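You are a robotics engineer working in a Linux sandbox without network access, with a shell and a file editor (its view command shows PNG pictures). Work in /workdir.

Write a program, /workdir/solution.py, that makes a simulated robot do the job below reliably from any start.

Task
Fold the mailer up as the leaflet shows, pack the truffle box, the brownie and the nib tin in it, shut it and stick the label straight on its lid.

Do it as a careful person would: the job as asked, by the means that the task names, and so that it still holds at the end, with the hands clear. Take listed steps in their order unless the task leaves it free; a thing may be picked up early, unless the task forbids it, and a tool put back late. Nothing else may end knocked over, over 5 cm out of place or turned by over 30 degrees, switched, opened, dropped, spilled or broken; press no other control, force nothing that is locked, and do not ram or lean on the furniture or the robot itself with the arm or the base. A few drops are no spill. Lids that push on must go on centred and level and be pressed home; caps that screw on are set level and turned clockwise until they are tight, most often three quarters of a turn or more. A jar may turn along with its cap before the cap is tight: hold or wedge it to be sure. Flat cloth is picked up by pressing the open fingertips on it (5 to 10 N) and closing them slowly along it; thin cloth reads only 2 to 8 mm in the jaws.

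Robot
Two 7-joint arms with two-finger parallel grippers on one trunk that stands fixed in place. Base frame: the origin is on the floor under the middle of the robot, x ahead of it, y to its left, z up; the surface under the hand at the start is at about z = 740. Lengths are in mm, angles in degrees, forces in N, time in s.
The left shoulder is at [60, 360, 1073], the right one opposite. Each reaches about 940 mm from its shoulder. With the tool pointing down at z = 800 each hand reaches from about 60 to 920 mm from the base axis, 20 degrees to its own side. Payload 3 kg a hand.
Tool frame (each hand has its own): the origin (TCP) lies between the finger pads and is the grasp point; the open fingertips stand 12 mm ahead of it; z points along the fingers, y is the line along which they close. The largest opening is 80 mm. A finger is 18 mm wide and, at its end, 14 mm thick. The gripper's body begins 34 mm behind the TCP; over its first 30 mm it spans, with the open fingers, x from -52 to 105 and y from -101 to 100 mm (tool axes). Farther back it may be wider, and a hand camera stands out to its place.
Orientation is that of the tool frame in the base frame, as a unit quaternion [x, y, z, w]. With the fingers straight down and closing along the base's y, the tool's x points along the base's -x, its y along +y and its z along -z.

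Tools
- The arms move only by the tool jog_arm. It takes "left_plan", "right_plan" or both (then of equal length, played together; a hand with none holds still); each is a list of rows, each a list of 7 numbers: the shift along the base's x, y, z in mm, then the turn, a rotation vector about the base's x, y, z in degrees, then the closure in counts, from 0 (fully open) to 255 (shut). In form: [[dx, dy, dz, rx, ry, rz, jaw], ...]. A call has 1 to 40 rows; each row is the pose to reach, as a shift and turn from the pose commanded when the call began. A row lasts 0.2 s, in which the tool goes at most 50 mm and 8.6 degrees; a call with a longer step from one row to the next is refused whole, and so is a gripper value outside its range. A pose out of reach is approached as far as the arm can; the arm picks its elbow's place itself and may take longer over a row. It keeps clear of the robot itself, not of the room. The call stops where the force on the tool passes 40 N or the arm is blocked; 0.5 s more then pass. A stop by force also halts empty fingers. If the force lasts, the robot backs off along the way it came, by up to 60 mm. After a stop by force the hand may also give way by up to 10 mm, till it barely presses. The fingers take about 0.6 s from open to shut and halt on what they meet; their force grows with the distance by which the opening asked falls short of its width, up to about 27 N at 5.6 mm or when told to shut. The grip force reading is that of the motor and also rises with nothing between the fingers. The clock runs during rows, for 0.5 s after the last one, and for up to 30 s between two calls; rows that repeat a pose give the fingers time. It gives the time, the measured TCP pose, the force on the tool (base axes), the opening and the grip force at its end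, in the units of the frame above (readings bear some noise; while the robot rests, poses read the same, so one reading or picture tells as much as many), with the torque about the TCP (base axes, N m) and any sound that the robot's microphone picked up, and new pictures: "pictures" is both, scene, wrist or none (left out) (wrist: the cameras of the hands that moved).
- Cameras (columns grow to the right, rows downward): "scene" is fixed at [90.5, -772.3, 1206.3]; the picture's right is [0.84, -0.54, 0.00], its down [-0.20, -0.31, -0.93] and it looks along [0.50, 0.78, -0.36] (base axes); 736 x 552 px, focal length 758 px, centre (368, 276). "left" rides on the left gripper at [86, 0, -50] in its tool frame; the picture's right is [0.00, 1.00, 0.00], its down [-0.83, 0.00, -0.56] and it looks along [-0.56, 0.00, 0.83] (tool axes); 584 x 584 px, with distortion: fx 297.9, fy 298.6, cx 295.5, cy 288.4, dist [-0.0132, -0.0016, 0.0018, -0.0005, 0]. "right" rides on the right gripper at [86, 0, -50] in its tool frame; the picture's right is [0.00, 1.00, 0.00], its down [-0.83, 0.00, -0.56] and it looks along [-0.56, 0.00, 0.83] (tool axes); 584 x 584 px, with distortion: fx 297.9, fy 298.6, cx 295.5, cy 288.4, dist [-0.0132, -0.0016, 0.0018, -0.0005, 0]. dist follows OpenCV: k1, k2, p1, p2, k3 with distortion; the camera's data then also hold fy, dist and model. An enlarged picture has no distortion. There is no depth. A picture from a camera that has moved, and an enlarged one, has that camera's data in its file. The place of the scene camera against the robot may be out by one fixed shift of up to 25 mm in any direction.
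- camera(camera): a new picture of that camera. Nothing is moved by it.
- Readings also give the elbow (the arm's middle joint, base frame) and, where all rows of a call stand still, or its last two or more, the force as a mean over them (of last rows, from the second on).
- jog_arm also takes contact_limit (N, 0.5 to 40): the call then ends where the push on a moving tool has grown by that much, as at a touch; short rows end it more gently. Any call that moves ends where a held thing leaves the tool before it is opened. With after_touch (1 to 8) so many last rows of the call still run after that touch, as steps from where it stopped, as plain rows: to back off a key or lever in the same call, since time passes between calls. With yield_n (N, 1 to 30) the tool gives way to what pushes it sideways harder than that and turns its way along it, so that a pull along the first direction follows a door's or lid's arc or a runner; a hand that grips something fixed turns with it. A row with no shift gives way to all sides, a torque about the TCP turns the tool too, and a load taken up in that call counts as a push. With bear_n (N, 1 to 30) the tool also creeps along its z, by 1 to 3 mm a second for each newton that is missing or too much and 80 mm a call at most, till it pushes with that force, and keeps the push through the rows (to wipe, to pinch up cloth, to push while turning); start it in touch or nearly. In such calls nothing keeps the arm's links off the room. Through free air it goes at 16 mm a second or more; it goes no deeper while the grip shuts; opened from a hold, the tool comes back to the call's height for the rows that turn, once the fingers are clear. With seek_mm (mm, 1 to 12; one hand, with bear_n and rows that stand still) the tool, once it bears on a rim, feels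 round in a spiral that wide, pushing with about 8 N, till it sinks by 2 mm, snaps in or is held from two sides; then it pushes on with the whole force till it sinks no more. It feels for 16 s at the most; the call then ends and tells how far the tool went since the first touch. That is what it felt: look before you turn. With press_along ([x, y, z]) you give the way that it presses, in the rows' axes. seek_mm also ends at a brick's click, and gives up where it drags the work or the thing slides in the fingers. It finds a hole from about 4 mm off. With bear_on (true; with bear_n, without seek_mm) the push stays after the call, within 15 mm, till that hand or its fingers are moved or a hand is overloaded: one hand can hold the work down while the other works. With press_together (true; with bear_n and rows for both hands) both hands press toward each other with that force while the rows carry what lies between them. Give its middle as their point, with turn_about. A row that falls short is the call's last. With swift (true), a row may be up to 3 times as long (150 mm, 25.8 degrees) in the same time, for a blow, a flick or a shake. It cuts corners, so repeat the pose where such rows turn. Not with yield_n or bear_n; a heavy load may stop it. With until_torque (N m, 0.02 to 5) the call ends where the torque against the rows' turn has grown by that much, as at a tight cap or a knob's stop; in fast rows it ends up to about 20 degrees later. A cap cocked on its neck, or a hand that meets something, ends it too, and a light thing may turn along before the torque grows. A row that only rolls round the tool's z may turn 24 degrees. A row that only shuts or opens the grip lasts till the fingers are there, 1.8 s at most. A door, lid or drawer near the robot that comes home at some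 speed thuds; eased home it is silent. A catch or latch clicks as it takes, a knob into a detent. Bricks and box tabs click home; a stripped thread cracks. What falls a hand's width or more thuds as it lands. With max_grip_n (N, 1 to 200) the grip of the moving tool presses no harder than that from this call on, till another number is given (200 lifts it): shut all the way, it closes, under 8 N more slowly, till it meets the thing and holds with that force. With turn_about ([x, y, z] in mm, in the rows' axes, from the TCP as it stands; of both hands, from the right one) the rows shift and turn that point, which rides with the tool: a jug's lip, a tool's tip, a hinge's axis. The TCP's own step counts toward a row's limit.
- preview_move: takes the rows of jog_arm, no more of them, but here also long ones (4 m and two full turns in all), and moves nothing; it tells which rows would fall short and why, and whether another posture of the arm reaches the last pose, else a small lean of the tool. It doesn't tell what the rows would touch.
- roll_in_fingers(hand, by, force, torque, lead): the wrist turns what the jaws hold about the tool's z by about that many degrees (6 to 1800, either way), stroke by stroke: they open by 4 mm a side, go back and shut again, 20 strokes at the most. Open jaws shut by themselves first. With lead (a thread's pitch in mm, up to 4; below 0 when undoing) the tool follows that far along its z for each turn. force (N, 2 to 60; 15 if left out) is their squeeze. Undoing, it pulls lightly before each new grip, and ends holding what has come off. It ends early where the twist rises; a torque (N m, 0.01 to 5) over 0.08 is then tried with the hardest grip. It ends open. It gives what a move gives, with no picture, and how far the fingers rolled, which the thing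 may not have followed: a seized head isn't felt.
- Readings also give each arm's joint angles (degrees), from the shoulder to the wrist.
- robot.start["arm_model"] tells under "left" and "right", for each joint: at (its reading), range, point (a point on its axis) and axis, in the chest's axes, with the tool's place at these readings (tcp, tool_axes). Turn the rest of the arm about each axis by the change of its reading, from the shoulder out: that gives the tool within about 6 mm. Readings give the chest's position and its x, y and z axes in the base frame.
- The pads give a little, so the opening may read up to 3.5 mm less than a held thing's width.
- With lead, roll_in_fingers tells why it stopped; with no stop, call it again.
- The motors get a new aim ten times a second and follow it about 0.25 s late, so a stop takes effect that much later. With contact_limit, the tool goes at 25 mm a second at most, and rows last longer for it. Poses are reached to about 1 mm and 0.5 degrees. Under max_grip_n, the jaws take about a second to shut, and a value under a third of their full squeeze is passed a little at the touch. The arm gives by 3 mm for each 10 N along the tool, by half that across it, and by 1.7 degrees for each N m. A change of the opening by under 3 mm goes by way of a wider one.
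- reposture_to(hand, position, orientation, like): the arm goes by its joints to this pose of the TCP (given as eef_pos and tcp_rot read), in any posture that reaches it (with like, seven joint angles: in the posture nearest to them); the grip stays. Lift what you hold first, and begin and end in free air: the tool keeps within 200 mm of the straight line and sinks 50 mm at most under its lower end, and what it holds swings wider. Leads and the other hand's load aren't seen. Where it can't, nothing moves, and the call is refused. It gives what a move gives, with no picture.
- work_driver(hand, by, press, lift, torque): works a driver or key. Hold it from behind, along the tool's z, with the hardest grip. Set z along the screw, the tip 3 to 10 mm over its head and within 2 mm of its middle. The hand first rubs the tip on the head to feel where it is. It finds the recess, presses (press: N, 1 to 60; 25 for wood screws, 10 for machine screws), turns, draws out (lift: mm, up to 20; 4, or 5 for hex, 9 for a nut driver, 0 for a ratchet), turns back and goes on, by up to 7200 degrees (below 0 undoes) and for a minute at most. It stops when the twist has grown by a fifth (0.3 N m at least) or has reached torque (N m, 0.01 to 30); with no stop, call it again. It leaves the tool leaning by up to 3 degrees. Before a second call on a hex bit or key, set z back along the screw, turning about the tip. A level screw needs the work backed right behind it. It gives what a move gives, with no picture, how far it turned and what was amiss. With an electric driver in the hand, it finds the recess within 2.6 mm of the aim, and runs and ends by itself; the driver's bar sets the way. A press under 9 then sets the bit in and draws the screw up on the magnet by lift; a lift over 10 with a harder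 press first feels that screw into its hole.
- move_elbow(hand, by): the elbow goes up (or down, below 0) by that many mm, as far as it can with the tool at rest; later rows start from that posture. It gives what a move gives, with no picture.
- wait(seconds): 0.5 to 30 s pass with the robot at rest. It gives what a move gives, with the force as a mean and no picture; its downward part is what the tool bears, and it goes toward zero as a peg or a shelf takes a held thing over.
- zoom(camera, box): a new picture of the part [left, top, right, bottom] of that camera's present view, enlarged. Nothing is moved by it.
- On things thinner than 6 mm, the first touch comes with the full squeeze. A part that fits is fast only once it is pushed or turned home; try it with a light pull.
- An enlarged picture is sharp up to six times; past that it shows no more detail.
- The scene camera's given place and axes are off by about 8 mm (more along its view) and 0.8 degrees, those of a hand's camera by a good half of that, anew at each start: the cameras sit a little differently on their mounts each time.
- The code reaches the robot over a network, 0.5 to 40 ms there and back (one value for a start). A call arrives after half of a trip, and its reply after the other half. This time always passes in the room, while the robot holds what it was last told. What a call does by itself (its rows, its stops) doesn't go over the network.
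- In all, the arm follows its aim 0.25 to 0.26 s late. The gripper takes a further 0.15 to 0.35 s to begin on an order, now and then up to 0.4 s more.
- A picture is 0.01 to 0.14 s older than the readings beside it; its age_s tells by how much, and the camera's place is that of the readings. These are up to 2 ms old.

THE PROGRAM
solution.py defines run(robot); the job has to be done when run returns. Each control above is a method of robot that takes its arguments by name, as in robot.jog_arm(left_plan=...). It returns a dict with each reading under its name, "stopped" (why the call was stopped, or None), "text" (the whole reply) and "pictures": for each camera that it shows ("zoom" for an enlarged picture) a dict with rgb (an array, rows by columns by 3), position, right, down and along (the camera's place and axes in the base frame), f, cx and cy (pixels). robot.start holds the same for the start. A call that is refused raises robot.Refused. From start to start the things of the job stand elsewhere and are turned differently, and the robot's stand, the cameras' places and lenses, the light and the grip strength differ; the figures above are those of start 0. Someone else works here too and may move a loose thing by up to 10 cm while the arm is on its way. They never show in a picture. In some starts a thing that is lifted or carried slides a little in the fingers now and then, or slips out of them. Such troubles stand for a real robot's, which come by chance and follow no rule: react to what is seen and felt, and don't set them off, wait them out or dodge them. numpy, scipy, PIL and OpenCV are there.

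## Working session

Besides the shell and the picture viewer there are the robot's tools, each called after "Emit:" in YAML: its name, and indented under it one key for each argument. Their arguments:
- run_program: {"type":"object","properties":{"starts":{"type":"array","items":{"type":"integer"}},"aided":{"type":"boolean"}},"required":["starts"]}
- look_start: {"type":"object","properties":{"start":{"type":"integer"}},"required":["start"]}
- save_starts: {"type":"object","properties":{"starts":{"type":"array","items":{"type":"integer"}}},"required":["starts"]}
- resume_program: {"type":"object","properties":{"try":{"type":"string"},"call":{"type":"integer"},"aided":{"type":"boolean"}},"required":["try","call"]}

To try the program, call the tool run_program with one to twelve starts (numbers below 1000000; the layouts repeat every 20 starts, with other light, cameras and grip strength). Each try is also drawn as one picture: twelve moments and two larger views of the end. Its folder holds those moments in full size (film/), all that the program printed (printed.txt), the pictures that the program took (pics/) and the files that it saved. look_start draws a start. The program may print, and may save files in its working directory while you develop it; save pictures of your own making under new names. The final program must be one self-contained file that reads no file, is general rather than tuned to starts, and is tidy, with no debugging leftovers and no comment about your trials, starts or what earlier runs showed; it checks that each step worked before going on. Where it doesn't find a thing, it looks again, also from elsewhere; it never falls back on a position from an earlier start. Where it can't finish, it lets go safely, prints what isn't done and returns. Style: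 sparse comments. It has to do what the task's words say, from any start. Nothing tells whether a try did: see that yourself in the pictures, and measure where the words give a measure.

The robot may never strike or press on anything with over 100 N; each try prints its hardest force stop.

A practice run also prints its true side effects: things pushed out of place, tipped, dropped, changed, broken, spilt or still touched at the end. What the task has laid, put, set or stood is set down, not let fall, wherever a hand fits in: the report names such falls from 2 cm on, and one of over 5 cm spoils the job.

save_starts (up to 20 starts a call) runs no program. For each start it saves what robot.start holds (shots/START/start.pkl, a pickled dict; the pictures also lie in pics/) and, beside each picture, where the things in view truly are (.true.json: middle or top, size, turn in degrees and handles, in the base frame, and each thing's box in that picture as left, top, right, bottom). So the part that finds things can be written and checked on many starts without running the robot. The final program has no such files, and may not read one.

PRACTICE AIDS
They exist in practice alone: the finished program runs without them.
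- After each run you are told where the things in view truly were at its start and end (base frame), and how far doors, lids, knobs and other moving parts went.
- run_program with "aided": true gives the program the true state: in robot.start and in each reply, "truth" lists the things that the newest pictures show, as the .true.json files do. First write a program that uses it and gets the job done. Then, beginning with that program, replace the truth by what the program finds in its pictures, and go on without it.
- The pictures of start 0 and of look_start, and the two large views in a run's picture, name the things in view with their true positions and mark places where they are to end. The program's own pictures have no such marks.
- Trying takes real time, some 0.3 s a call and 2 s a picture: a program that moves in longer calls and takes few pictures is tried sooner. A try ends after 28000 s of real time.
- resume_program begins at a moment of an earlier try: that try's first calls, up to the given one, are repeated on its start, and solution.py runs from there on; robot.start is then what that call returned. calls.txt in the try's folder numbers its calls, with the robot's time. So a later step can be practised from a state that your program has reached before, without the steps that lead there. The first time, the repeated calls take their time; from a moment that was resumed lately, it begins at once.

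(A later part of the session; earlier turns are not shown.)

```bash
cd /workdir; grep -n "label" dev/*.py | head -20; cat dev/mock.py; cat dev/e6.py dev/e7.py
```

```text
dev/e6.py:1:def label(b):
dev/e6.py:2:    h = 'right'; t = b.truth['label']; L = Frame(t['centre'], t['yaw'] + 90)
dev/e6.py:7:    b.go(h, (L(-110, -21, 85),), step=6); b.go(h, (L(-130, -20, 150),)); snap(b, h, 'label'); print(b.truth['label'])
dev/e6.py:9:    b.go(h, T(70), T(32)); snap(b, h, 'label'); snap(b, 'left', 'label'); print('label', M.inv(V(*b.truth['label']['centre'])), b.truth['label'])
dev/e6.py:11:        b.go(h, T(z), step=2, hold=2); b.show(f'z{z}', [h]); print(M.inv(V(*b.truth['label']['centre'])), b.truth['label']['tilt'])
dev/e6.py:12:    snap(b, h, 'label'); print('=== label down', b.n)
dev/e6.py:13:    b.go(h, (b.cmd[h][0] + R @ V(0, 0, 0) + V(0, 0, 3), None, jaw_of(7)), hold=3); snap(b, h, 'label')
dev/e6.py:14:    b.go(h, (b.cmd[h][0] + M.R @ V(0, -40, 4),), step=3); b.show('out', [h]); snap(b, h, 'label'); print(M.inv(V(*b.truth['label']['centre'])), b.truth['label'])
dev/e6.py:15:    b.go(h, (b.cmd[h][0] + 60 * ZZ,)); snap(b, h, 'label'); print(M.inv(V(*b.truth['label']['centre'])), b.truth['label'])
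dev/e6.py:32:        shut(b); print('=== shut', b.n); need(b, 'lid', 80); label(b)
dev/e9.py:19:        shut(b); print('=== shut', b.n); need(b, 'lid', 75); label(b)
dev/lay.py:7:    print(k,'M',(int(m['centre'][0]),int(m['centre'][1]),int(m['yaw']+90)) if m else None,'tin',g('nib tin'),'truf',g('truffle box'),'label',g('label'),'leaf',g('mailer leaflet'))
dev/plan.py:15:    for n,col in (('truffle box',(200,0,200)),('brownie',(0,200,220)),('nib tin',(0,150,0)),('label',(200,100,0)),('mailer leaflet',(0,0,200))):
dev/plan.py:18:    if 'label' in T: box(np.array(T['label']['centre'][:2])+R(T['label']['yaw'])@[0,43],[120,118],T['label']['yaw'],(0,0,0))
"""dry run: python3 mock.py [start]; checks step limits, reach, hand/hand and hand/table gaps"""
import sys, json, glob, pickle, os, numpy as np
from scipy.spatial.transform import Rotation as Rot
from scipy.spatial import cKDTree
import kin
def boxpts(x, y, z, d=9):
    g = [np.linspace(a, b, max(2, int(abs(b - a) / d) + 1)) for a, b in (x, y, z)]
    P = np.stack(np.meshgrid(*g, indexing='ij'), -1); m = np.ones(P.shape[:3], bool); m[1:-1, 1:-1, 1:-1] = False
    return P[m]
BODY = np.vstack([boxpts((-20, 20), (-85, 85), (-60, -34)), boxpts((-20, 20), (-100, 100), (-60, -41)), boxpts((-31, 31), (-100, 100), (-100, -64)), boxpts((-52, -29), (-20, 20), (-110, -43)), boxpts((73, 110), (-15, 15), (-82, -44)), boxpts((-42, 42), (-42, 42), (-260, -100), 14)])
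class Robot:
    class Refused(Exception): pass
    def __init__(s, k):
        s.start = pickle.load(open(f'/workdir/shots/{k}/start.pkl', 'rb')); T = {}
        for f in glob.glob(f'/workdir/shots/{k}/pics/*.true.json'):
            for t in json.load(open(f))['things']: T[t['name']] = t
        for n in ('left lid wing', 'right lid wing', 'left inner wall', 'right inner wall'): T.setdefault('mailer ' + n, dict(name='mailer ' + n, centre=[0, 0, 0]))
        s.T = T; s.start['mock'] = 1; s.start['truth'] = list(T.values()); s.r = dict(s.start); s.r['left_mean force'] = s.r['right_mean force'] = [0, 0, 0]; s.n = 0
        s.q = {h: s.r[h + '_joint angles'] for h in ('left', 'right')}; s.on = {}
    def pose(s, h): return np.array(s.r[h + '_eef_pos']), Rot.from_quat(s.r[h + '_tcp_rot'])
    def out(s, t=0.): s.n += 1; s.r = dict(s.r, stopped=None, text='', clock=s.r['clock'] + t); return s.r
    def jog_arm(s, **k):
        s.r = dict(s.r); p0 = {h: s.pose(h) for h in s.q}; notes = {}
        plans = {h: k[h + '_plan'] for h in s.q if h + '_plan' in k}; n = len(next(iter(plans.values()))); assert 1 <= n <= 40
        for i in range(n):
            for h, rows in plans.items():
                a = np.array(rows[i]); p, R = p0[h][0] + a[:3], Rot.from_rotvec(np.radians(a[3:6])) * p0[h][1]; q, Q = s.pose(h)
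                d = np.degrees((R * Q.inv()).as_rotvec()); lim = 24 if np.linalg.norm(np.cross(d, R.as_matrix()[:, 2])) < .05 else 8.6
                f = 3 if k.get('swift') else 1
                assert np.linalg.norm(p - q) <= 50 * f and np.linalg.norm(d) <= lim * f and 0 <= a[6] <= 255, (s.n + 1, i, p - q, d)
                s.r[h + '_eef_pos'] = list(p); s.r[h + '_tcp_rot'] = list(R.as_quat()); s.r[h + '_grip_width'] = max(2.7, 80 * (1 - a[6] / 255))
                s.r[h + '_contact_force'] = list(-k['bear_n'] * np.array(k.get('press_along', R.as_matrix()[:, 2]))) if 'bear_n' in k else [0, 0, 0]
                if i % 3 == 2 or i == n - 1:
                    s.q[h], e, m, _ = kin.ik(h, p, R.as_matrix(), s.q[h], 25)
                    if e > 2: s.q[h], e, m, _ = kin.ik(h, p, R.as_matrix(), [*kin.AM[h]['at'][:6], s.q[h][6]], 80)
                    if e > 2: notes[h[0] + ' reach'] = f'{e:.0f} {p.round()} {s.q[h].round()}'
            W = [s.pose(h)[1].apply(BODY) + s.pose(h)[0] for h in s.q]
            g = cKDTree(W[0]).query(W[1], distance_upper_bound=30)[0].min()
            if g < 12: notes['hands'] = min(int(g), notes.get('hands', 99))
            z = min(w[:, 2].min() for w in W) - 740
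            if z < 6: notes['table'] = min(int(z), notes.get('table', 99))
        if notes: print(s.n + 1, notes)
        return s.out(.2 * n + .5)
    def reposture_to(s, hand, position, orientation, like=None):
        s.r = dict(s.r); s.r[hand + '_eef_pos'] = position; s.r[hand + '_tcp_rot'] = orientation; s.q[hand] = like or s.q[hand]; return s.out(3)
    def camera(s, **k): return s.out()
    def zoom(s, **k): return s.out()
    def wait(s, seconds): return s.out(seconds)
if __name__ == '__main__':
    for k in sys.argv[1:] or ['19']:
        src = open('/workdir/solution.py').read(); os.makedirs('/tmp/mock', exist_ok=True); os.chdir('/tmp/mock')
        G = {}; exec(compile(src, 'solution.py', 'exec'), G); r = Robot(int(k))
        if 'carry' in G:
            c0 = G['carry']
            def carry(b, h, M, T, *a, **kw):
                c0(b, h, M, T, *a, **kw); r.T['mailer'].update(centre=list(T.c), yaw=T.yaw - 90)
            G['carry'] = carry
        if 'drag' in G:
            d0 = G['drag']
            def drag(b, M, T):
                d0(b, M, T); r.T['mailer'].update(centre=list(T.c), yaw=T.yaw - 90)
            G['drag'] = drag
        print('--- start', k); G['run'](r); print(r.n, 'calls', round(r.r['clock']), 's', [l.strip() for l in open('log.txt') if '===' in l or 'FAIL' in l])
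def label(b):
    h = 'right'; t = b.truth['label']; L = Frame(t['centre'], t['yaw'] + 90)
    b.go(h, (V(*b.cmd[h][0][:2], 930),), (L(0, 0, 190), L.R @ DOWN)); snap(b, h, 'feeder')
    R = L.R @ rx(60) @ DOWN; grip = V(-32, -21, 76)
    b.go(h, (L(-60, -120, 150), L.R @ rx(30) @ DOWN), (L(-32, -70, 92), R, jaw_of(24)), (L(-32, -45, 80),))
    b.go(h, (L(*grip),), step=5); b.go(h, (None, None, 255), hold=4); b.show('shut', [h])
    b.go(h, (L(-110, -21, 85),), step=6); b.go(h, (L(-130, -20, 150),)); snap(b, h, 'label'); print(b.truth['label'])
    M = locate(b); R = M.R @ rx(60) @ DOWN; T = lambda z, dv=0: (M(-32, -20 - 28 + 7 + dv, 64 + z), R)
    b.go(h, T(70), T(32)); snap(b, h, 'label'); snap(b, 'left', 'label'); print('label', M.inv(V(*b.truth['label']['centre'])), b.truth['label'])
    for z in (25, 22, 19.5):
        b.go(h, T(z), step=2, hold=2); b.show(f'z{z}', [h]); print(M.inv(V(*b.truth['label']['centre'])), b.truth['label']['tilt'])
    snap(b, h, 'label'); print('=== label down', b.n)
    b.go(h, (b.cmd[h][0] + R @ V(0, 0, 0) + V(0, 0, 3), None, jaw_of(7)), hold=3); snap(b, h, 'label')
    b.go(h, (b.cmd[h][0] + M.R @ V(0, -40, 4),), step=3); b.show('out', [h]); snap(b, h, 'label'); print(M.inv(V(*b.truth['label']['centre'])), b.truth['label'])
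    b.go(h, (b.cmd[h][0] + 60 * ZZ,)); snap(b, h, 'label'); print(M.inv(V(*b.truth['label']['centre'])), b.truth['label'])
def survey(b):
    R = ry(34) @ DOWN
    b.go2({'left': [(V(520, 330, 1060), R, 0)], 'right': [(V(440, -90, 1080), R, 0)]}); locate(b, 'left', 'right', tag='survey')
    b.go2({'right': [(V(520, -330, 1060), R, 0)], 'left': [(V(440, 90, 1080), R, 0)]}); locate(b, 'left', 'right', tag='survey')
    b.go2({h: [(V(480, 200 * s, 950), rz(-70 * s) @ ry(10) @ DOWN, 0)] for h, s in SIDE.items()}); locate(b, 'left', 'right', tag='survey')
def run(robot):
    b = Bot(robot)
    try:
        survey(b); drag(b, locate(b), Frame((490, -20), 0)); front_wall(b)
        print('=== front done', b.n)
        back_wall(b)
        print('=== walls done', b.n); need(b, 'back wall', 70); need(b, 'front wall', 60)
        side(b, 'left', Frame((480, -40), 0)); print('=== left done', b.n)
        side(b, 'right', Frame((480, 20), 0)); print('=== right done', b.n)
        park(b, 'right'); locate(b, 'left', 'right', tag='box')
        pack(b, 'brownie', 34, 3, 7); pack(b, 'truffle box', 40, 49, 19); pack(b, 'nib tin', 45, -45, 10); print('=== packed', b.n)
        shut(b); print('=== shut', b.n); need(b, 'lid', 80); label(b)
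    except Fail as e: print('FAIL', e)
def run(robot):
    b = Bot(robot)
    try:
        snap(b); b.angles(); M = locate(b)
        b.go('right', (M(100, -220, 200),))
        b.sync('left'); b.go('left', (M(-15, 35, 110),), (M(-40, 220, 160),), step=25); b.sync('left')
        pinch_front(b, 'right', locate(b))
        ear(b, 'left', locate(b), -1); back_ear(b, 'left', locate(b))
        print('=== ears done', b.n)
        side_wall(b, 'left', locate(b))
    except Fail as e: print('FAIL', e)
```

```bash
cd /workdir/dev; sed -n '1,15p' e6.py >> steps.py; cat lib0.py steps.py e9.py > ../solution.py; python3 mock.py 19 99
```

```text
--- start 19
20 {'hands': 9}
98 {'hands': 10}
168 {'hands': 10}
297 calls 485 s ['=== front done 22', '=== walls done 64', '=== left done 133', '=== right done 200', '=== packed 233', '=== wings done 255', '=== shut 276', '=== label down 291']
--- start 99
20 {'hands': 9}
190 {'hands': 10}
319 calls 539 s ['=== front done 22', '=== walls done 64', '=== left ears 84', '=== right flap 115', '=== right done 162', '=== left done 222', '=== packed 255', '=== wings done 277', '=== shut 298', '=== label down 313']
```

Emit:
run_program:
  starts: [19,39,59,99]
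  aided: true

```text
start 19: the program ran to its end; ended at 213 s after 124 calls; force stops 0; side effects: post box front is still touched; picture: runs/039_start19/film.png
truly, at the start (base frame, mm): mailer middle [503.0, 12.0, 741.0], turned -96.0 degrees; truffle box middle [825.0, 437.0, 770.0], turned -135.0 degrees; mailer inside top [507.0, 11.0, 743.0], turned -96.0 degrees; brownie middle [765.0, 377.0, 761.0], turned -132.0 degrees; nib tin middle [706.0, 319.0, 763.0], turned -45.0 degrees; label middle [711.0, -360.0, 815.0], turned -76.0 degrees; mailer right outer wall middle [489.0, -116.0, 741.0], turned to -0.0 degrees (shut 90.0, open 0.0); mailer right wall top middle [485.0, -150.0, 741.0], turned to 0.0 degrees (shut 90.0, open 0.0); mailer right front ear middle [405.0, -98.0, 741.0], turned to -0.0 degrees (shut 90.0, open 0.0); mailer right back ear middle [575.0, -117.0, 741.0], turned to 0.0 degrees (shut 90.0, open 0.0); mailer right inner wall middle [481.0, -183.0, 741.0], turned to 0.0 degrees (shut 90.0, open 0.0); mailer front wall middle [417.0, 21.0, 741.0], turned to 0.0 degrees (shut 90.0, open 0.0); mailer back wall middle [590.0, 2.0, 741.0], turned to -0.0 degrees (shut 90.0, open 0.0); mailer left inner wall middle [524.0, 207.0, 741.0], turned to 0.0 degrees (shut 90.0, open 0.0); mailer left wall top middle [521.0, 174.0, 741.0], turned to 0.0 degrees (shut 90.0, open 0.0); mailer right lid wing middle [663.0, -116.0, 741.0], turned to 0.0 degrees (shut 90.0, open 0.0)
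truly, at the end (base frame, mm): mailer middle [481.0, -42.0, 742.0], turned -90.0 degrees; truffle box middle [825.0, 437.0, 770.0], turned -135.0 degrees; mailer inside top [485.0, -42.0, 743.0], turned -90.0 degrees; brownie middle [765.0, 377.0, 761.0], turned -132.0 degrees; nib tin middle [706.0, 319.0, 763.0], turned -45.0 degrees; label middle [711.0, -360.0, 815.0], turned -76.0 degrees; mailer right front ear middle [424.0, -162.0, 771.0], turned to -0.7 degrees (shut 90.0, open 0.0); mailer front wall middle [424.0, -42.0, 772.0], turned to 89.6 degrees (shut 90.0, open 0.0); mailer right outer wall middle [481.0, -171.0, 742.0], turned to 0.7 degrees (shut 90.0, open 0.0); mailer right wall top middle [481.0, -205.0, 742.0], turned to 1.2 degrees (shut 90.0, open 0.0); mailer left lid wing middle [541.0, 67.0, 858.0], turned to 1.4 degrees (shut 90.0, open 0.0); mailer right back ear middle [541.0, -162.0, 770.0], turned to -0.7 degrees (shut 90.0, open 0.0); mailer back wall middle [541.0, -42.0, 772.0], turned to 83.7 degrees (shut 90.0, open 0.0); mailer tuck flap middle [537.0, -42.0, 939.0], turned to -0.1 degrees (shut 90.0, open 0.0); mailer right lid wing middle [541.0, -151.0, 858.0], turned to 1.2 degrees (shut 90.0, open 0.0); mailer right inner wall middle [481.0, -238.0, 744.0], turned to 1.2 degrees (shut 90.0, open 0.0)
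truly, parts that move: mailer right outer wall turns from 90 (shut) to 0 (open) degrees: -0 at the start, -0 to 2.4 on the way, 0.7 at the end; mailer right wall top turns from 90 (shut) to 0 (open) degrees: 0 at the start, 0 to 2.5 on the way, 1.2 at the end; mailer right front ear turns from 90 (shut) to 0 (open) degrees: -0 at the start, -6 to -0 on the way, -0.7 at the end; mailer right back ear turns from 90 (shut) to 0 (open) degrees: 0 at the start, -6 to 0.2 on the way, -0.7 at the end; mailer right inner wall turns from 90 (shut) to 0 (open) degrees: 0 at the start, 0 to 2.1 on the way, 1.2 at the end; mailer front wall turns from 90 (shut) to 0 (open) degrees: 0 at the start, 0 to 137.8 on the way, 89.6 at the end; mailer back wall turns from 90 (shut) to 0 (open) degrees: -0 at the start, -0 to 89.3 on the way, 83.7 at the end; mailer left inner wall turns from 90 (shut) to 0 (open) degrees: 0 at the start, 0 to 119.5 on the way, 94 at the end

start 39: the program ran to its end; ended at 248 s after 144 calls; force stops 1, the hardest at 40 N; side effects: post box front is still touched; picture: runs/039_start39/film.png
truly, at the start (base frame, mm): mailer middle [503.0, 12.0, 741.0], turned -96.0 degrees; truffle box middle [825.0, 437.0, 770.0], turned -135.0 degrees; mailer inside top [507.0, 11.0, 743.0], turned -96.0 degrees; brownie middle [765.0, 377.0, 761.0], turned -132.0 degrees; nib tin middle [706.0, 319.0, 763.0], turned -45.0 degrees; label middle [711.0, -360.0, 815.0], turned -76.0 degrees; mailer right back ear middle [575.0, -117.0, 741.0], turned to 0.0 degrees (shut 90.0, open 0.0); mailer right wall top middle [485.0, -150.0, 741.0], turned to 0.0 degrees (shut 90.0, open 0.0); mailer right inner wall middle [481.0, -183.0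, 741.0], turned to 0.0 degrees (shut 90.0, open 0.0); mailer right outer wall middle [489.0, -116.0, 741.0], turned to -0.0 degrees (shut 90.0, open 0.0); mailer right lid wing middle [663.0, -116.0, 741.0], turned to 0.0 degrees (shut 90.0, open 0.0); mailer right front ear middle [405.0, -98.0, 741.0], turned to -0.0 degrees (shut 90.0, open 0.0); mailer back wall middle [590.0, 2.0, 741.0], turned to -0.0 degrees (shut 90.0, open 0.0); mailer left inner wall middle [524.0, 207.0, 741.0], turned to 0.0 degrees (shut 90.0, open 0.0); mailer lid middle [674.0, -7.0, 741.0], turned to -0.0 degrees (shut 90.0, open 0.0); mailer left wall top middle [521.0, 174.0, 741.0], turned to 0.0 degrees (shut 90.0, open 0.0)
truly, at the end (base frame, mm): mailer middle [481.0, -40.0, 742.0], turned -90.0 degrees; truffle box middle [825.0, 437.0, 770.0], turned -135.0 degrees; mailer inside top [485.0, -40.0, 743.0], turned -90.0 degrees; brownie middle [765.0, 377.0, 761.0], turned -132.0 degrees; nib tin middle [706.0, 319.0, 763.0], turned -45.0 degrees; label middle [711.0, -360.0, 815.0], turned -76.0 degrees; mailer right front ear middle [424.0, -161.0, 771.0], turned to -0.8 degrees (shut 90.0, open 0.0); mailer front wall middle [424.0, -41.0, 772.0], turned to 89.4 degrees (shut 90.0, open 0.0); mailer right outer wall middle [481.0, -169.0, 742.0], turned to 0.8 degrees (shut 90.0, open 0.0); mailer left wall top middle [480.0, 95.0, 793.0], turned to 40.9 degrees (shut 90.0, open 0.0); mailer right wall top middle [481.0, -203.0, 742.0], turned to 1.1 degrees (shut 90.0, open 0.0); mailer left inner wall middle [480.0, 67.0, 807.0], turned to 66.2 degrees (shut 90.0, open 0.0); mailer left lid wing middle [544.0, 69.0, 857.0], turned to 1.4 degrees (shut 90.0, open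 0.0); mailer right back ear middle [543.0, -160.0, 770.0], turned to -0.7 degrees (shut 90.0, open 0.0); mailer back wall middle [542.0, -40.0, 772.0], turned to 81.1 degrees (shut 90.0, open 0.0); mailer right lid wing middle [546.0, -150.0, 857.0], turned to -1.1 degrees (shut 90.0, open 0.0)
truly, parts that move: mailer right back ear turns from 90 (shut) to 0 (open) degrees: 0 at the start, -10.2 to 0.2 on the way, -0.7 at the end; mailer right wall top turns from 90 (shut) to 0 (open) degrees: 0 at the start, 0 to 2.3 on the way, 1.1 at the end; mailer right inner wall turns from 90 (shut) to 0 (open) degrees: 0 at the start, 0 to 2 on the way, 1.2 at the end; mailer right outer wall turns from 90 (shut) to 0 (open) degrees: -0 at the start, -0 to 2.4 on the way, 0.8 at the end; mailer right lid wing turns from 90 (shut) to 0 (open) degrees: 0 at the start, -1.5 to 9.5 on the way, -1.1 at the end; mailer right front ear turns from 90 (shut) to 0 (open) degrees: -0 at the start, -4.6 to -0 on the way, -0.8 at the end; mailer back wall turns from 90 (shut) to 0 (open) degrees: -0 at the start, -0 to 89.5 on the way, 81.1 at the end; mailer left inner wall turns from 90 (shut) to 0 (open) degrees: 0 at the start, 0 to 111.8 on the way, 66.2 at the end

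start 59: the program ran to its end; ended at 223 s after 133 calls; force stops 0; side effects: post box front is still touched; picture: runs/039_start59/film.png
truly, at the start (base frame, mm): mailer middle [503.0, 12.0, 741.0], turned -96.0 degrees; truffle box middle [825.0, 436.0, 770.0], turned -135.0 degrees; mailer inside top [507.0, 11.0, 743.0], turned -96.0 degrees; brownie middle [765.0, 376.0, 761.0], turned -132.0 degrees; nib tin middle [707.0, 318.0, 763.0], turned -45.0 degrees; label middle [711.0, -360.0, 815.0], turned -76.0 degrees; mailer left inner wall middle [525.0, 207.0, 741.0], turned to 0.0 degrees (shut 90.0, open 0.0); small beech board middle [765.0, 376.0, 746.0], turned -45.0 degrees; mailer left wall top middle [521.0, 174.0, 741.0], turned to 0.0 degrees (shut 90.0, open 0.0); mailer left outer wall middle [517.0, 140.0, 741.0], turned to -0.0 degrees (shut 90.0, open 0.0); mailer right back ear middle [575.0, -117.0, 741.0], turned to 0.0 degrees (shut 90.0, open 0.0); mailer right outer wall middle [489.0, -117.0, 741.0], turned to -0.0 degrees (shut 90.0, open 0.0); mailer right wall top middle [485.0, -150.0, 741.0], turned to 0.0 degrees (shut 90.0, open 0.0); mailer left back ear middle [601.0, 121.0, 741.0], turned to 0.0 degrees (shut 90.0, open 0.0); mailer right inner wall middle [481.0, -183.0, 741.0], turned to 0.0 degrees (shut 90.0, open 0.0); mailer right lid wing middle [663.0, -116.0, 741.0], turned to 0.0 degrees (shut 90.0, open 0.0)
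truly, at the end (base frame, mm): mailer middle [481.0, -40.0, 742.0], turned -90.0 degrees; truffle box middle [825.0, 436.0, 770.0], turned -135.0 degrees; mailer inside top [485.0, -40.0, 744.0], turned -90.0 degrees; brownie middle [765.0, 376.0, 761.0], turned -132.0 degrees; nib tin middle [707.0, 318.0, 763.0], turned -45.0 degrees; label middle [711.0, -360.0, 815.0], turned -76.0 degrees; mailer right front ear middle [424.0, -160.0, 771.0], turned to -0.7 degrees (shut 90.0, open 0.0); mailer front wall middle [424.0, -40.0, 772.0], turned to 89.4 degrees (shut 90.0, open 0.0); mailer right outer wall middle [481.0, -169.0, 742.0], turned to 0.7 degrees (shut 90.0, open 0.0); mailer left wall top middle [481.0, 96.0, 794.0], turned to 40.1 degrees (shut 90.0, open 0.0); mailer right wall top middle [481.0, -203.0, 742.0], turned to 1.1 degrees (shut 90.0, open 0.0); mailer left inner wall middle [481.0, 67.0, 806.0], turned to 71.2 degrees (shut 90.0, open 0.0); mailer right back ear middle [543.0, -160.0, 770.0], turned to -0.6 degrees (shut 90.0, open 0.0); mailer left lid wing middle [553.0, 69.0, 858.0], turned to 1.4 degrees (shut 90.0, open 0.0); mailer back wall middle [543.0, -40.0, 772.0], turned to 79.7 degrees (shut 90.0, open 0.0); mailer right inner wall middle [481.0, -236.0, 743.0], turned to 1.2 degrees (shut 90.0, open 0.0)
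truly, parts that move: mailer left inner wall turns from 90 (shut) to 0 (open) degrees: 0 at the start, 0 to 121.7 on the way, 71.2 at the end; mailer left wall top turns from 90 (shut) to 0 (open) degrees: 0 at the start, -0.4 to 70.7 on the way, 40.1 at the end; mailer left outer wall turns from 90 (shut) to 0 (open) degrees: -0 at the start, -1.4 to 90.5 on the way, 51.8 at the end; mailer right back ear turns from 90 (shut) to 0 (open) degrees: 0 at the start, -0.8 to 0 on the way, -0.6 at the end; mailer right outer wall turns from 90 (shut) to 0 (open) degrees: -0 at the start, -0 to 2.3 on the way, 0.7 at the end; mailer right wall top turns from 90 (shut) to 0 (open) degrees: 0 at the start, 0 to 2.2 on the way, 1.1 at the end; mailer left back ear turns from 90 (shut) to 0 (open) degrees: 0 at the start, -6 to 172 on the way, 89.5 at the end; mailer right inner wall turns from 90 (shut) to 0 (open) degrees: 0 at the start, 0 to 1.9 on the way, 1.2 at the end

start 99: the program ran to its end; ended at 326 s after 185 calls; force stops 1, the hardest at 40 N; side effects: post box front is still touched; picture: runs/039_start99/film.png
truly, at the start (base frame, mm): mailer middle [503.0, 12.0, 741.0], turned -96.0 degrees; truffle box middle [825.0, 437.0, 770.0], turned -135.0 degrees; mailer inside top [507.0, 11.0, 743.0], turned -96.0 degrees; brownie middle [765.0, 377.0, 761.0], turned -132.0 degrees; nib tin middle [706.0, 319.0, 763.0], turned -45.0 degrees; label middle [711.0, -360.0, 815.0], turned -76.0 degrees; mailer right back ear middle [575.0, -117.0, 741.0], turned to 0.0 degrees (shut 90.0, open 0.0); mailer right lid wing middle [663.0, -116.0, 741.0], turned to 0.0 degrees (shut 90.0, open 0.0); mailer right outer wall middle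 [489.0, -116.0, 741.0], turned to -0.0 degrees (shut 90.0, open 0.0); mailer right wall top middle [485.0, -150.0, 741.0], turned to 0.0 degrees (shut 90.0, open 0.0); mailer back wall middle [590.0, 2.0, 741.0], turned to -0.0 degrees (shut 90.0, open 0.0); mailer right inner wall middle [481.0, -183.0, 741.0], turned to 0.0 degrees (shut 90.0, open 0.0); mailer lid middle [674.0, -7.0, 741.0], turned to -0.0 degrees (shut 90.0, open 0.0); mailer tuck flap middle [756.0, -16.0, 741.0], turned to -0.0 degrees (shut 90.0, open 0.0); mailer right front ear middle [405.0, -98.0, 741.0], turned to -0.0 degrees (shut 90.0, open 0.0); label feeder middle [753.0, -350.0, 777.0], turned -76.0 degrees
truly, at the end (base frame, mm): mailer middle [479.0, -30.0, 742.0], turned -90.0 degrees; truffle box middle [825.0, 437.0, 770.0], turned -135.0 degrees; mailer inside top [483.0, -30.0, 744.0], turned -90.0 degrees; brownie middle [765.0, 377.0, 761.0], turned -132.0 degrees; nib tin middle [706.0, 319.0, 763.0], turned -45.0 degrees; label middle [711.0, -360.0, 815.0], turned -76.0 degrees; mailer right inner wall middle [479.0, -122.0, 774.0], turned to 90.9 degrees (shut 90.0, open 0.0); mailer right wall top middle [478.0, -125.0, 804.0], turned to 88.4 degrees (shut 90.0, open 0.0); mailer right outer wall middle [479.0, -129.0, 773.0], turned to 89.5 degrees (shut 90.0, open 0.0); mailer front wall middle [423.0, -30.0, 772.0], turned to 91.2 degrees (shut 90.0, open 0.0); mailer right back ear middle [511.0, -125.0, 773.0], turned to 89.5 degrees (shut 90.0, open 0.0); mailer left lid wing middle [531.0, 79.0, 860.0], turned to 1.2 degrees (shut 90.0, open 0.0); mailer tuck flap middle [523.0, -30.0, 940.0], turned to 0.2 degrees (shut 90.0, open 0.0); mailer back wall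 middle [536.0, -30.0, 774.0], turned to 88.3 degrees (shut 90.0, open 0.0); mailer right lid wing middle [531.0, -140.0, 860.0], turned to 1.3 degrees (shut 90.0, open 0.0); mailer lid middle [531.0, -30.0, 859.0], turned to 6.4 degrees (shut 90.0, open 0.0)
truly, parts that move: mailer right back ear turns from 90 (shut) to 0 (open) degrees: 0 at the start, -5.6 to 172 on the way, 89.5 at the end; mailer right lid wing turns from 90 (shut) to 0 (open) degrees: 0 at the start, -1.5 to 9 on the way, 1.3 at the end; mailer right outer wall turns from 90 (shut) to 0 (open) degrees: -0 at the start, -0 to 90.4 on the way, 89.5 at the end; mailer right wall top turns from 90 (shut) to 0 (open) degrees: 0 at the start, 0 to 98.8 on the way, 88.4 at the end; mailer back wall turns from 90 (shut) to 0 (open) degrees: -0 at the start, -0 to 90.1 on the way, 88.3 at the end; mailer right inner wall turns from 90 (shut) to 0 (open) degrees: 0 at the start, 0 to 110.8 on the way, 90.9 at the end; mailer lid turns from 90 (shut) to 0 (open) degrees: -0 at the start, -1.9 to 21.3 on the way, 6.4 at the end; mailer tuck flap turns from 90 (shut) to 0 (open) degrees: -0 at the start, -0 to 0.2 on the way, 0.2 at the end
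```

```bash
cd /workdir; for s in 19 39; do echo "=== $s"; cut -c1-230 runs/039_start$s/log.txt; done
```

```text
=== 19
     [8] hold t=9.2 l e=[0. 0. 9.] F=[-3.8  3.2 21.5] w=79.8 el=223 [503  12 741  -6   0]
lift True [[-8.0, 1.7, 4.8], [-6.0, -2.2, 13.1], [-6.6, -2.0, 26.9], [-2.5, -3.3, 41.5], [-2.9, -1.9, 52.9]]
      fWal=52.9 [509  11 742  -6   0]
     [22] 140 t=26.1 r e=[-1.7  0.6  1.9] F=[-6.  -0.1  2.5] w=38.8 el=-134 hold=18 fWal=137.8 lfEar=-6 rfEar=-6
      fWal=74 lfEar=-0.9 rfEar=-0.9
=== front done 24
[55.4, 25.6, -45.4, 120.2, 57.6, 45.2, 77.0]
     [32] hold t=41.6 l e=[0.  0.  8.2] F=[-4.4  4.9 19.6] w=79.8 el=212
lift True [(4, 5.5, 1.2), (9, 6.7, 0.5), (15, 6.3, 0.5), (22, 4.3, 0.4), (29, 4.0, 0.7), (35, 4.4, 0.2)]
      bWal=26.3 Lid=13.7 rLidWin=9.5 [507  11 741  -7   0]
      bWal=5.5 Lid=-1.7 rLidWin=0.5
lift True [(12, 5.0, 0.4), (22, 5.0, -1.1), (34, 6.2, -1.6), (46, 5.0, -2.0), (58, 6.7, -3.0)]
      bWal=45.2 Lid=14.5 rLidWin=2.9
     [54] 92 t=68.6 r e=[0. 0. 0.] F=[ 0.7 -0.5  0.9] w=0.0 el=-239 hold=18 bWal=84.3 Lid=8.9
      bWal=33.9 Lid=0.5
     [62] hold t=81.7 l e=[0.  0.  8.2] F=[-7.8  3.3 19.6] w=76.0 el=326
     [64] over t=88.2 r e=[-0.1  1.3 -0.7] F=[2.6 0.2 2.3] w=0.0 el=-247 hold=20 bWal=26.1 lbEar=-2.9 Lid=24.3
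     held lbEar=-6 rbEar=-6
     rest bWal=81 lbEar=-1 Lid=9.9 rbEar=-1
=== walls done 68
     [71] pinched t=111.5 r e=[ 0.8 -0.1  0.7] F=[-0.4  0.3  1.3] w=2.6 el=-218 bWal=77.4 fWal=89.9 [507   9 742  -7   0]
      [480 -41 742   0   0]
     [74] press t=116.1 r e=[0.  0.  4.9] F=[-2.8 -1.7 11.7] w=2.6 el=-244
     [77] in t=127.2 l e=[ 0.4 -0.2  0.8] F=[ 1.1  0.7 -0.8] w=36.1 el=342 hold=11 lfEar=152.2
     [78] flat t=128.5 l e=[-0.1 -0.5  1.7] F=[ 1.4 -1.3  2.8] w=4.3 el=342 hold=11 lfEar=172
      lfEar=92.5
     [82] in t=137.3 l e=[-1.1  0.1  0.3] F=[-1.1  1.1 -0.2] w=36.9 el=352 hold=10 bWal=89.3 lbEar=140 [482 -42 742  -1   0]
     [83] flat t=138.6 l e=[0.  0.7 0.7] F=[-1.2  1.5  0.3] w=3.9 el=350 hold=12 lbEar=172 lLidWin=2.5
      bWal=81.1 lbEar=91.9
      bWal=78.9 fWal=83 rInnWal=2.1 rOutWal=2.4 rWalTop=2.5 [480 -42 766   0  10]
flap [ -1. 193.  51.]
      fWal=88.4 lInnWal=6.8 lOutWal=12.4 lWalTop=7.6 [480 -42 744   0   1]
     [94] press t=151.6 r e=[0.  0.  5.2] F=[-0.6  0.7 12.3] w=2.6 el=-244 [481 -42 742   0   0]
     [95] up t=153.6 l e=[ 0.4 -0.1 -0.6] F=[ 0.5  2.3 -0.9] w=0.0 el=322 hold=14 lOutWal=77.7
      lInnWal=1.4 lWalTop=1.3
     vertical lInnWal=6.3 lOutWal=83.3 lWalTop=10.9
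     [101] over t=165.2 l e=[-0.4  0.6  2. ] F=[1.9 0.8 1.7] w=47.8 el=284 hold=14 lbEar=96.1 lInnWal=22.8 lOutWal=90.5 lWalTop=64.5
     [102] down t=167.1 l e=[ 0.9 -0.8  1.5] F=[-0.7 -0.5  1.6] w=48.5 el=265 hold=14 lbEar=92.3 lInnWal=77.4 lWalTop=63.1
     [103] o14 t=169.3 l e=[ 0.2 -1.2  1.2] F=[-1.4 -1.6  1. ] w=16.3 el=273 hold=9 lbEar=89.5 lfEar=89.5 lInnWal=112.5 lWalTop=56.8
     [104] top 36.1 g=6.9 t=170.8 l e=[0.  0.  3.4] F=[-2.9  1.2  8. ] w=15.2 el=273 hold=10 lInnWal=113.8
     [105] j221 33.0 g=1.3 t=174.0 l e=[0.  0.  2.6] F=[-1.1  2.5  6.1] w=11.0 el=270 hold=12 bWal=81.2 lInnWal=119.5
     [106] j230 32.6 g=6.8 t=178.2 l e=[0.  0.  3.2] F=[0.3 1.  7.6] w=8.9 el=270 hold=9 lInnWal=118.4 lWalTop=61.2
     [107] j239 32.6 g=22.6 t=180.9 l e=[0.  0.  2.6] F=[1.6 0.5 6.3] w=8.8 el=270 hold=10
     [110] home 31.8 g=0.7 t=185.3 l e=[ 0.   0.  10.7] F=[-7.5  2.4 25.4] w=14.1 el=268 hold=9 lInnWal=106.4 lWalTop=69
     [112] reset t=188.6 l e=[-0.3  1.1  0.9] F=[-0.3 -0.9  0.1] w=16.0 el=272 hold=12 lInnWal=113.3 lWalTop=57.9
     [113] top 32.0 g=0.4 t=190.1 l e=[0.  0.  5.9] F=[-3.8  0.1 14.1] w=16.0 el=270 hold=9 lInnWal=104.6 lWalTop=67
     [114] j221 31.9 g=1.8 t=195.0 l e=[0.  0.  5.7] F=[-1.8  2.6 13.6] w=10.7 el=271 hold=10 lInnWal=109.5 lWalTop=68.7
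     [115] j230 30.9 g=6.8 t=199.9 l e=[0.  0.  4.3] F=[ 0.8  2.1 10.2] w=9.2 el=269 hold=11 bWal=83.3 lInnWal=101.7 lWalTop=78.7
     [116] j239 30.8 g=22.6 t=204.1 l e=[0.  0.  4.5] F=[ 0.5  1.5 10.8] w=9.4 el=270 hold=11 lInnWal=100.6 lWalTop=79.7
  ~~[118] heard: click, click
     [119] home 30.1 g=0.2 t=208.4 l e=[0.  0.  9.3] F=[-6.8  3.2 22.2] w=14.5 el=264 hold=10 lInnWal=94 lWalTop=85.5
      lWalTop=85.8
  !![122] short left [456.8  13.  947.2] [-3.2 53.6  6.8] [ 0.1 -0.1 -0.1] [-0.8  0.9  0.4] [9.5, 0.1, 27.2, 137.5, -0.3, 42.4, 36.8]
FAIL short
=== 39
     [8] hold t=9.6 l e=[0.  0.  9.7] F=[-4.2  2.5 23.1] w=80.2 el=227 [503  12 741  -6   0]
  !![15] stopped in row 3 (left hand): the force on the tool passed its limit at 40 N (the readings are 
[-0.8  0.1  0.2] [21.1, 64.5, 13.9, 66.4, 6.5, 93.7, 24.0]
lift False [[-11.4, 2.5, 5.2], [-0.0, 0.0, 0.3]]
      [507  12 741  -6   0]
lift True [[-9.3, 2.4, 5.4], [-7.1, -2.5, 13.3], [-6.3, -2.5, 27.6], [-4.1, -1.0, 42.0], [-0.8, -3.2, 53.6]]
      fWal=53.6 [512  11 742  -6   0]
     [31] 140 t=36.1 r e=[-1.2  0.6  2.3] F=[-5.5  1.4  1.3] w=39.4 el=-140 hold=18 fWal=137.1 lfEar=-4.6 rfEar=-4.6
      fWal=73.6 lfEar=-1 rfEar=-1
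=== front done 33
[52.5, 24.8, -42.3, 119.7, 55.7, 44.3, 77.9]
     [41] hold t=51.9 l e=[0.  0.  7.9] F=[-3.7  5.1 18.9] w=80.2 el=215
lift True [(4, 6.8, 0.9), (9, 5.4, 0.6), (15, 7.5, 0.7), (22, 5.2, 0.5), (29, 4.9, 0.3), (35, 5.0, 0.2)]
      bWal=26.2 Lid=13.8 rLidWin=9.5
      bWal=5.2 Lid=-1.9 rLidWin=0.5
lift True [(12, 5.1, 0.3), (22, 1.3, 0.7), (34, 4.5, 0.4), (46, 6.8, -1.7), (58, 5.5, -3.8)]
      bWal=44.1 Lid=14.9 rLidWin=2.7
     [64] 92 t=80.0 r e=[-2.3  1.5  0.3] F=[ 2.  -0.6  2.8] w=0.0 el=-239 hold=18 bWal=83.4 Lid=9.9
      bWal=33.9 Lid=0.6
     [72] hold t=93.0 l e=[0.  0.  8.5] F=[-7.3  3.4 20.2] w=75.8 el=328
     [74] over t=99.5 r e=[-1.3  0.1 -0. ] F=[ 3.1 -0.1  7.2] w=0.0 el=-245 hold=20 bWal=26.7 lbEar=-3.7 Lid=28.2 rLidWin=-1.4 [509  10 742  -7   0]
     held fWal=68.2 lbEar=-10.2 Lid=25.9 rbEar=-10.2
     rest bWal=83 lbEar=-0.9 Lid=11.6 rbEar=-0.9
=== walls done 78
     [81] pinched t=123.6 r e=[ 0.9 -0.5  0.5] F=[-1.5 -1.3  3.5] w=2.7 el=-223 bWal=79.3 fWal=89.9 [511   9 741  -7   0]
      [480 -41 741   0   0]
     [84] press t=128.2 r e=[0. 0. 5.] F=[-2.1 -0.9 12. ] w=2.7 el=-252
     [87] in t=139.3 l e=[-0.9  0.4  2.1] F=[0.9 0.8 0.2] w=36.4 el=355 hold=12 lfEar=154.6
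     [88] flat t=140.6 l e=[-0.8 -0.2  1.9] F=[0.9 0.1 2.8] w=4.7 el=357 hold=10 lfEar=172
      lfEar=91.9
     [92] in t=148.9 l e=[-1.2 -0.6  2. ] F=[-0.2  0.2 -0.9] w=35.9 el=357 hold=12 bWal=88.7 lbEar=139.5
     [93] flat t=150.3 l e=[-0.1  0.5  1.6] F=[0.4 2.1 0.1] w=4.1 el=353 hold=11 lbEar=172
      bWal=83.2 lbEar=91.6
      bWal=81 fWal=82.9 rInnWal=2 rOutWal=2.4 rWalTop=2.3 [480 -43 765   0  10]
flap [ -2. 193.  50.]
      fWal=88 lInnWal=7.2 lOutWal=12.7 lWalTop=8 [480 -41 743   0   2]
     [104] press t=164.0 r e=[0.  0.  5.4] F=[-1.8  0.7 12.9] w=2.7 el=-249 [481 -41 742   0   0]
     [105] up t=165.9 l e=[ 0.7 -1.   0.3] F=[0.  0.5 0.6] w=0.3 el=326 hold=10 lOutWal=78.1
      lInnWal=1.4 lWalTop=1.3
     vertical lInnWal=6.6 lOutWal=81.5 lWalTop=15.3
     [111] over t=177.6 l e=[-0.6 -0.3  0.5] F=[-0.3  1.5  3.4] w=47.9 el=287 hold=12 lbEar=93.9 lInnWal=23 lOutWal=90.5 lWalTop=66.8
     [112] down t=179.5 l e=[-0.5 -0.6  0.4] F=[-1.5 -1.5  1. ] w=48.3 el=271 hold=12 lbEar=89.1 lInnWal=67.4 lOutWal=88 lWalTop=74.1
     [113] o14 t=181.7 l e=[-1.1 -0.3 -0.3] F=[-0.1 -1.2  0.7] w=14.7 el=277 hold=12 lfEar=89.5 lInnWal=101.2 lWalTop=71.4
     [114] top 31.4 g=1.8 t=183.2 l e=[0.  0.  4.9] F=[-3.1  1.  11.6] w=14.8 el=277 hold=10 lWalTop=71.8
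     [115] j221 31.4 g=9.2 t=187.7 l e=[0.  0.  6.6] F=[-4.5 -0.3 15.8] w=14.6 el=277 hold=10 lWalTop=72.1
     [116] j230 31.8 g=12.8 t=191.8 l e=[0.  0.  5.6] F=[-3.4 -3.9 13.4] w=13.6 el=274 hold=10 lInnWal=103.3 lWalTop=71.1
     [117] j239 32.0 g=13.1 t=196.7 l e=[0.  0.  3.9] F=[-1.  -6.1  9.4] w=10.2 el=274 hold=10 lInnWal=109.1 lOutWal=89.9 lWalTop=69.4
     [120] home 31.7 g=0.1 t=201.1 l e=[ 0.   0.  10.3] F=[-5.9  2.3 24.6] w=14.5 el=277 hold=10 lbEar=91.1 lInnWal=106.7
     [122] reset t=204.3 l e=[0.6 0.6 1.3] F=[-1.2 -0.7 -0.1] w=16.2 el=275 hold=10 lInnWal=107.4 lWalTop=63.2
     [123] top 31.8 g=0.1 t=206.9 l e=[0.  0.  5.9] F=[-2.   1.7 14.1] w=30.8 el=274 hold=8 lInnWal=102.9 lWalTop=71
     [124] j221 31.7 g=9.2 t=211.2 l e=[0.  0.  5.7] F=[ 1.   0.4 13.5] w=13.9 el=273 hold=8 lWalTop=71.4
     [125] j230 31.8 g=13.9 t=215.3 l e=[0.  0.  5.4] F=[ 2.  -3.6 12.9] w=13.0 el=273 hold=10 lInnWal=104.3 lWalTop=70.6
     [126] j239 31.8 g=14.0 t=219.4 l e=[0.  0.  6.3] F=[ 2.6 -0.4 15.1] w=11.3 el=272 hold=9 lInnWal=107.4 lWalTop=69.7
     [129] home 31.9 g=0.0 t=223.8 l e=[ 0.   0.  10.4] F=[-6.3  1.6 24.7] w=14.3 el=271 hold=7 lInnWal=103.8 lWalTop=71
     [131] reset t=227.1 l e=[0.7 0.7 1.1] F=[-0.8 -1.4  0.7] w=16.4 el=274 hold=10 lInnWal=106.7 lWalTop=63.7
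     [132] top 31.9 g=0.6 t=229.5 l e=[0.  0.  2.2] F=[0.8 1.8 5.2] w=16.4 el=270 hold=8 lInnWal=103.9 lWalTop=69.5
     [133] j221 31.9 g=4.0 t=231.8 l e=[0.  0.  2.2] F=[-0.7  0.4  5.2] w=12.6 el=275 hold=8 lInnWal=105.6 lWalTop=70
     [134] j230 32.1 g=5.9 t=234.2 l e=[0.  0.  2.3] F=[2.1 1.3 5.5] w=10.6 el=274 hold=9 lInnWal=108.7 lWalTop=69.4
     [135] j239 32.0 g=11.8 t=237.0 l e=[0.  0.  1.4] F=[3.3 0.5 3.3] w=9.2 el=276 hold=9 lInnWal=110 lWalTop=70
     [138] home 31.9 g=0.1 t=241.4 l e=[ 0.   0.  10.4] F=[-6.2  3.3 24.8] w=14.2 el=272 hold=7 lInnWal=106.9 lWalTop=69.4
     [140] reset t=245.2 l e=[0.1 0.3 0.9] F=[ 0.1 -0.2  1.4] w=15.8 el=275 hold=7 lWalTop=63.5
      lInnWal=66.2 lWalTop=40.9
FAIL tabs
```

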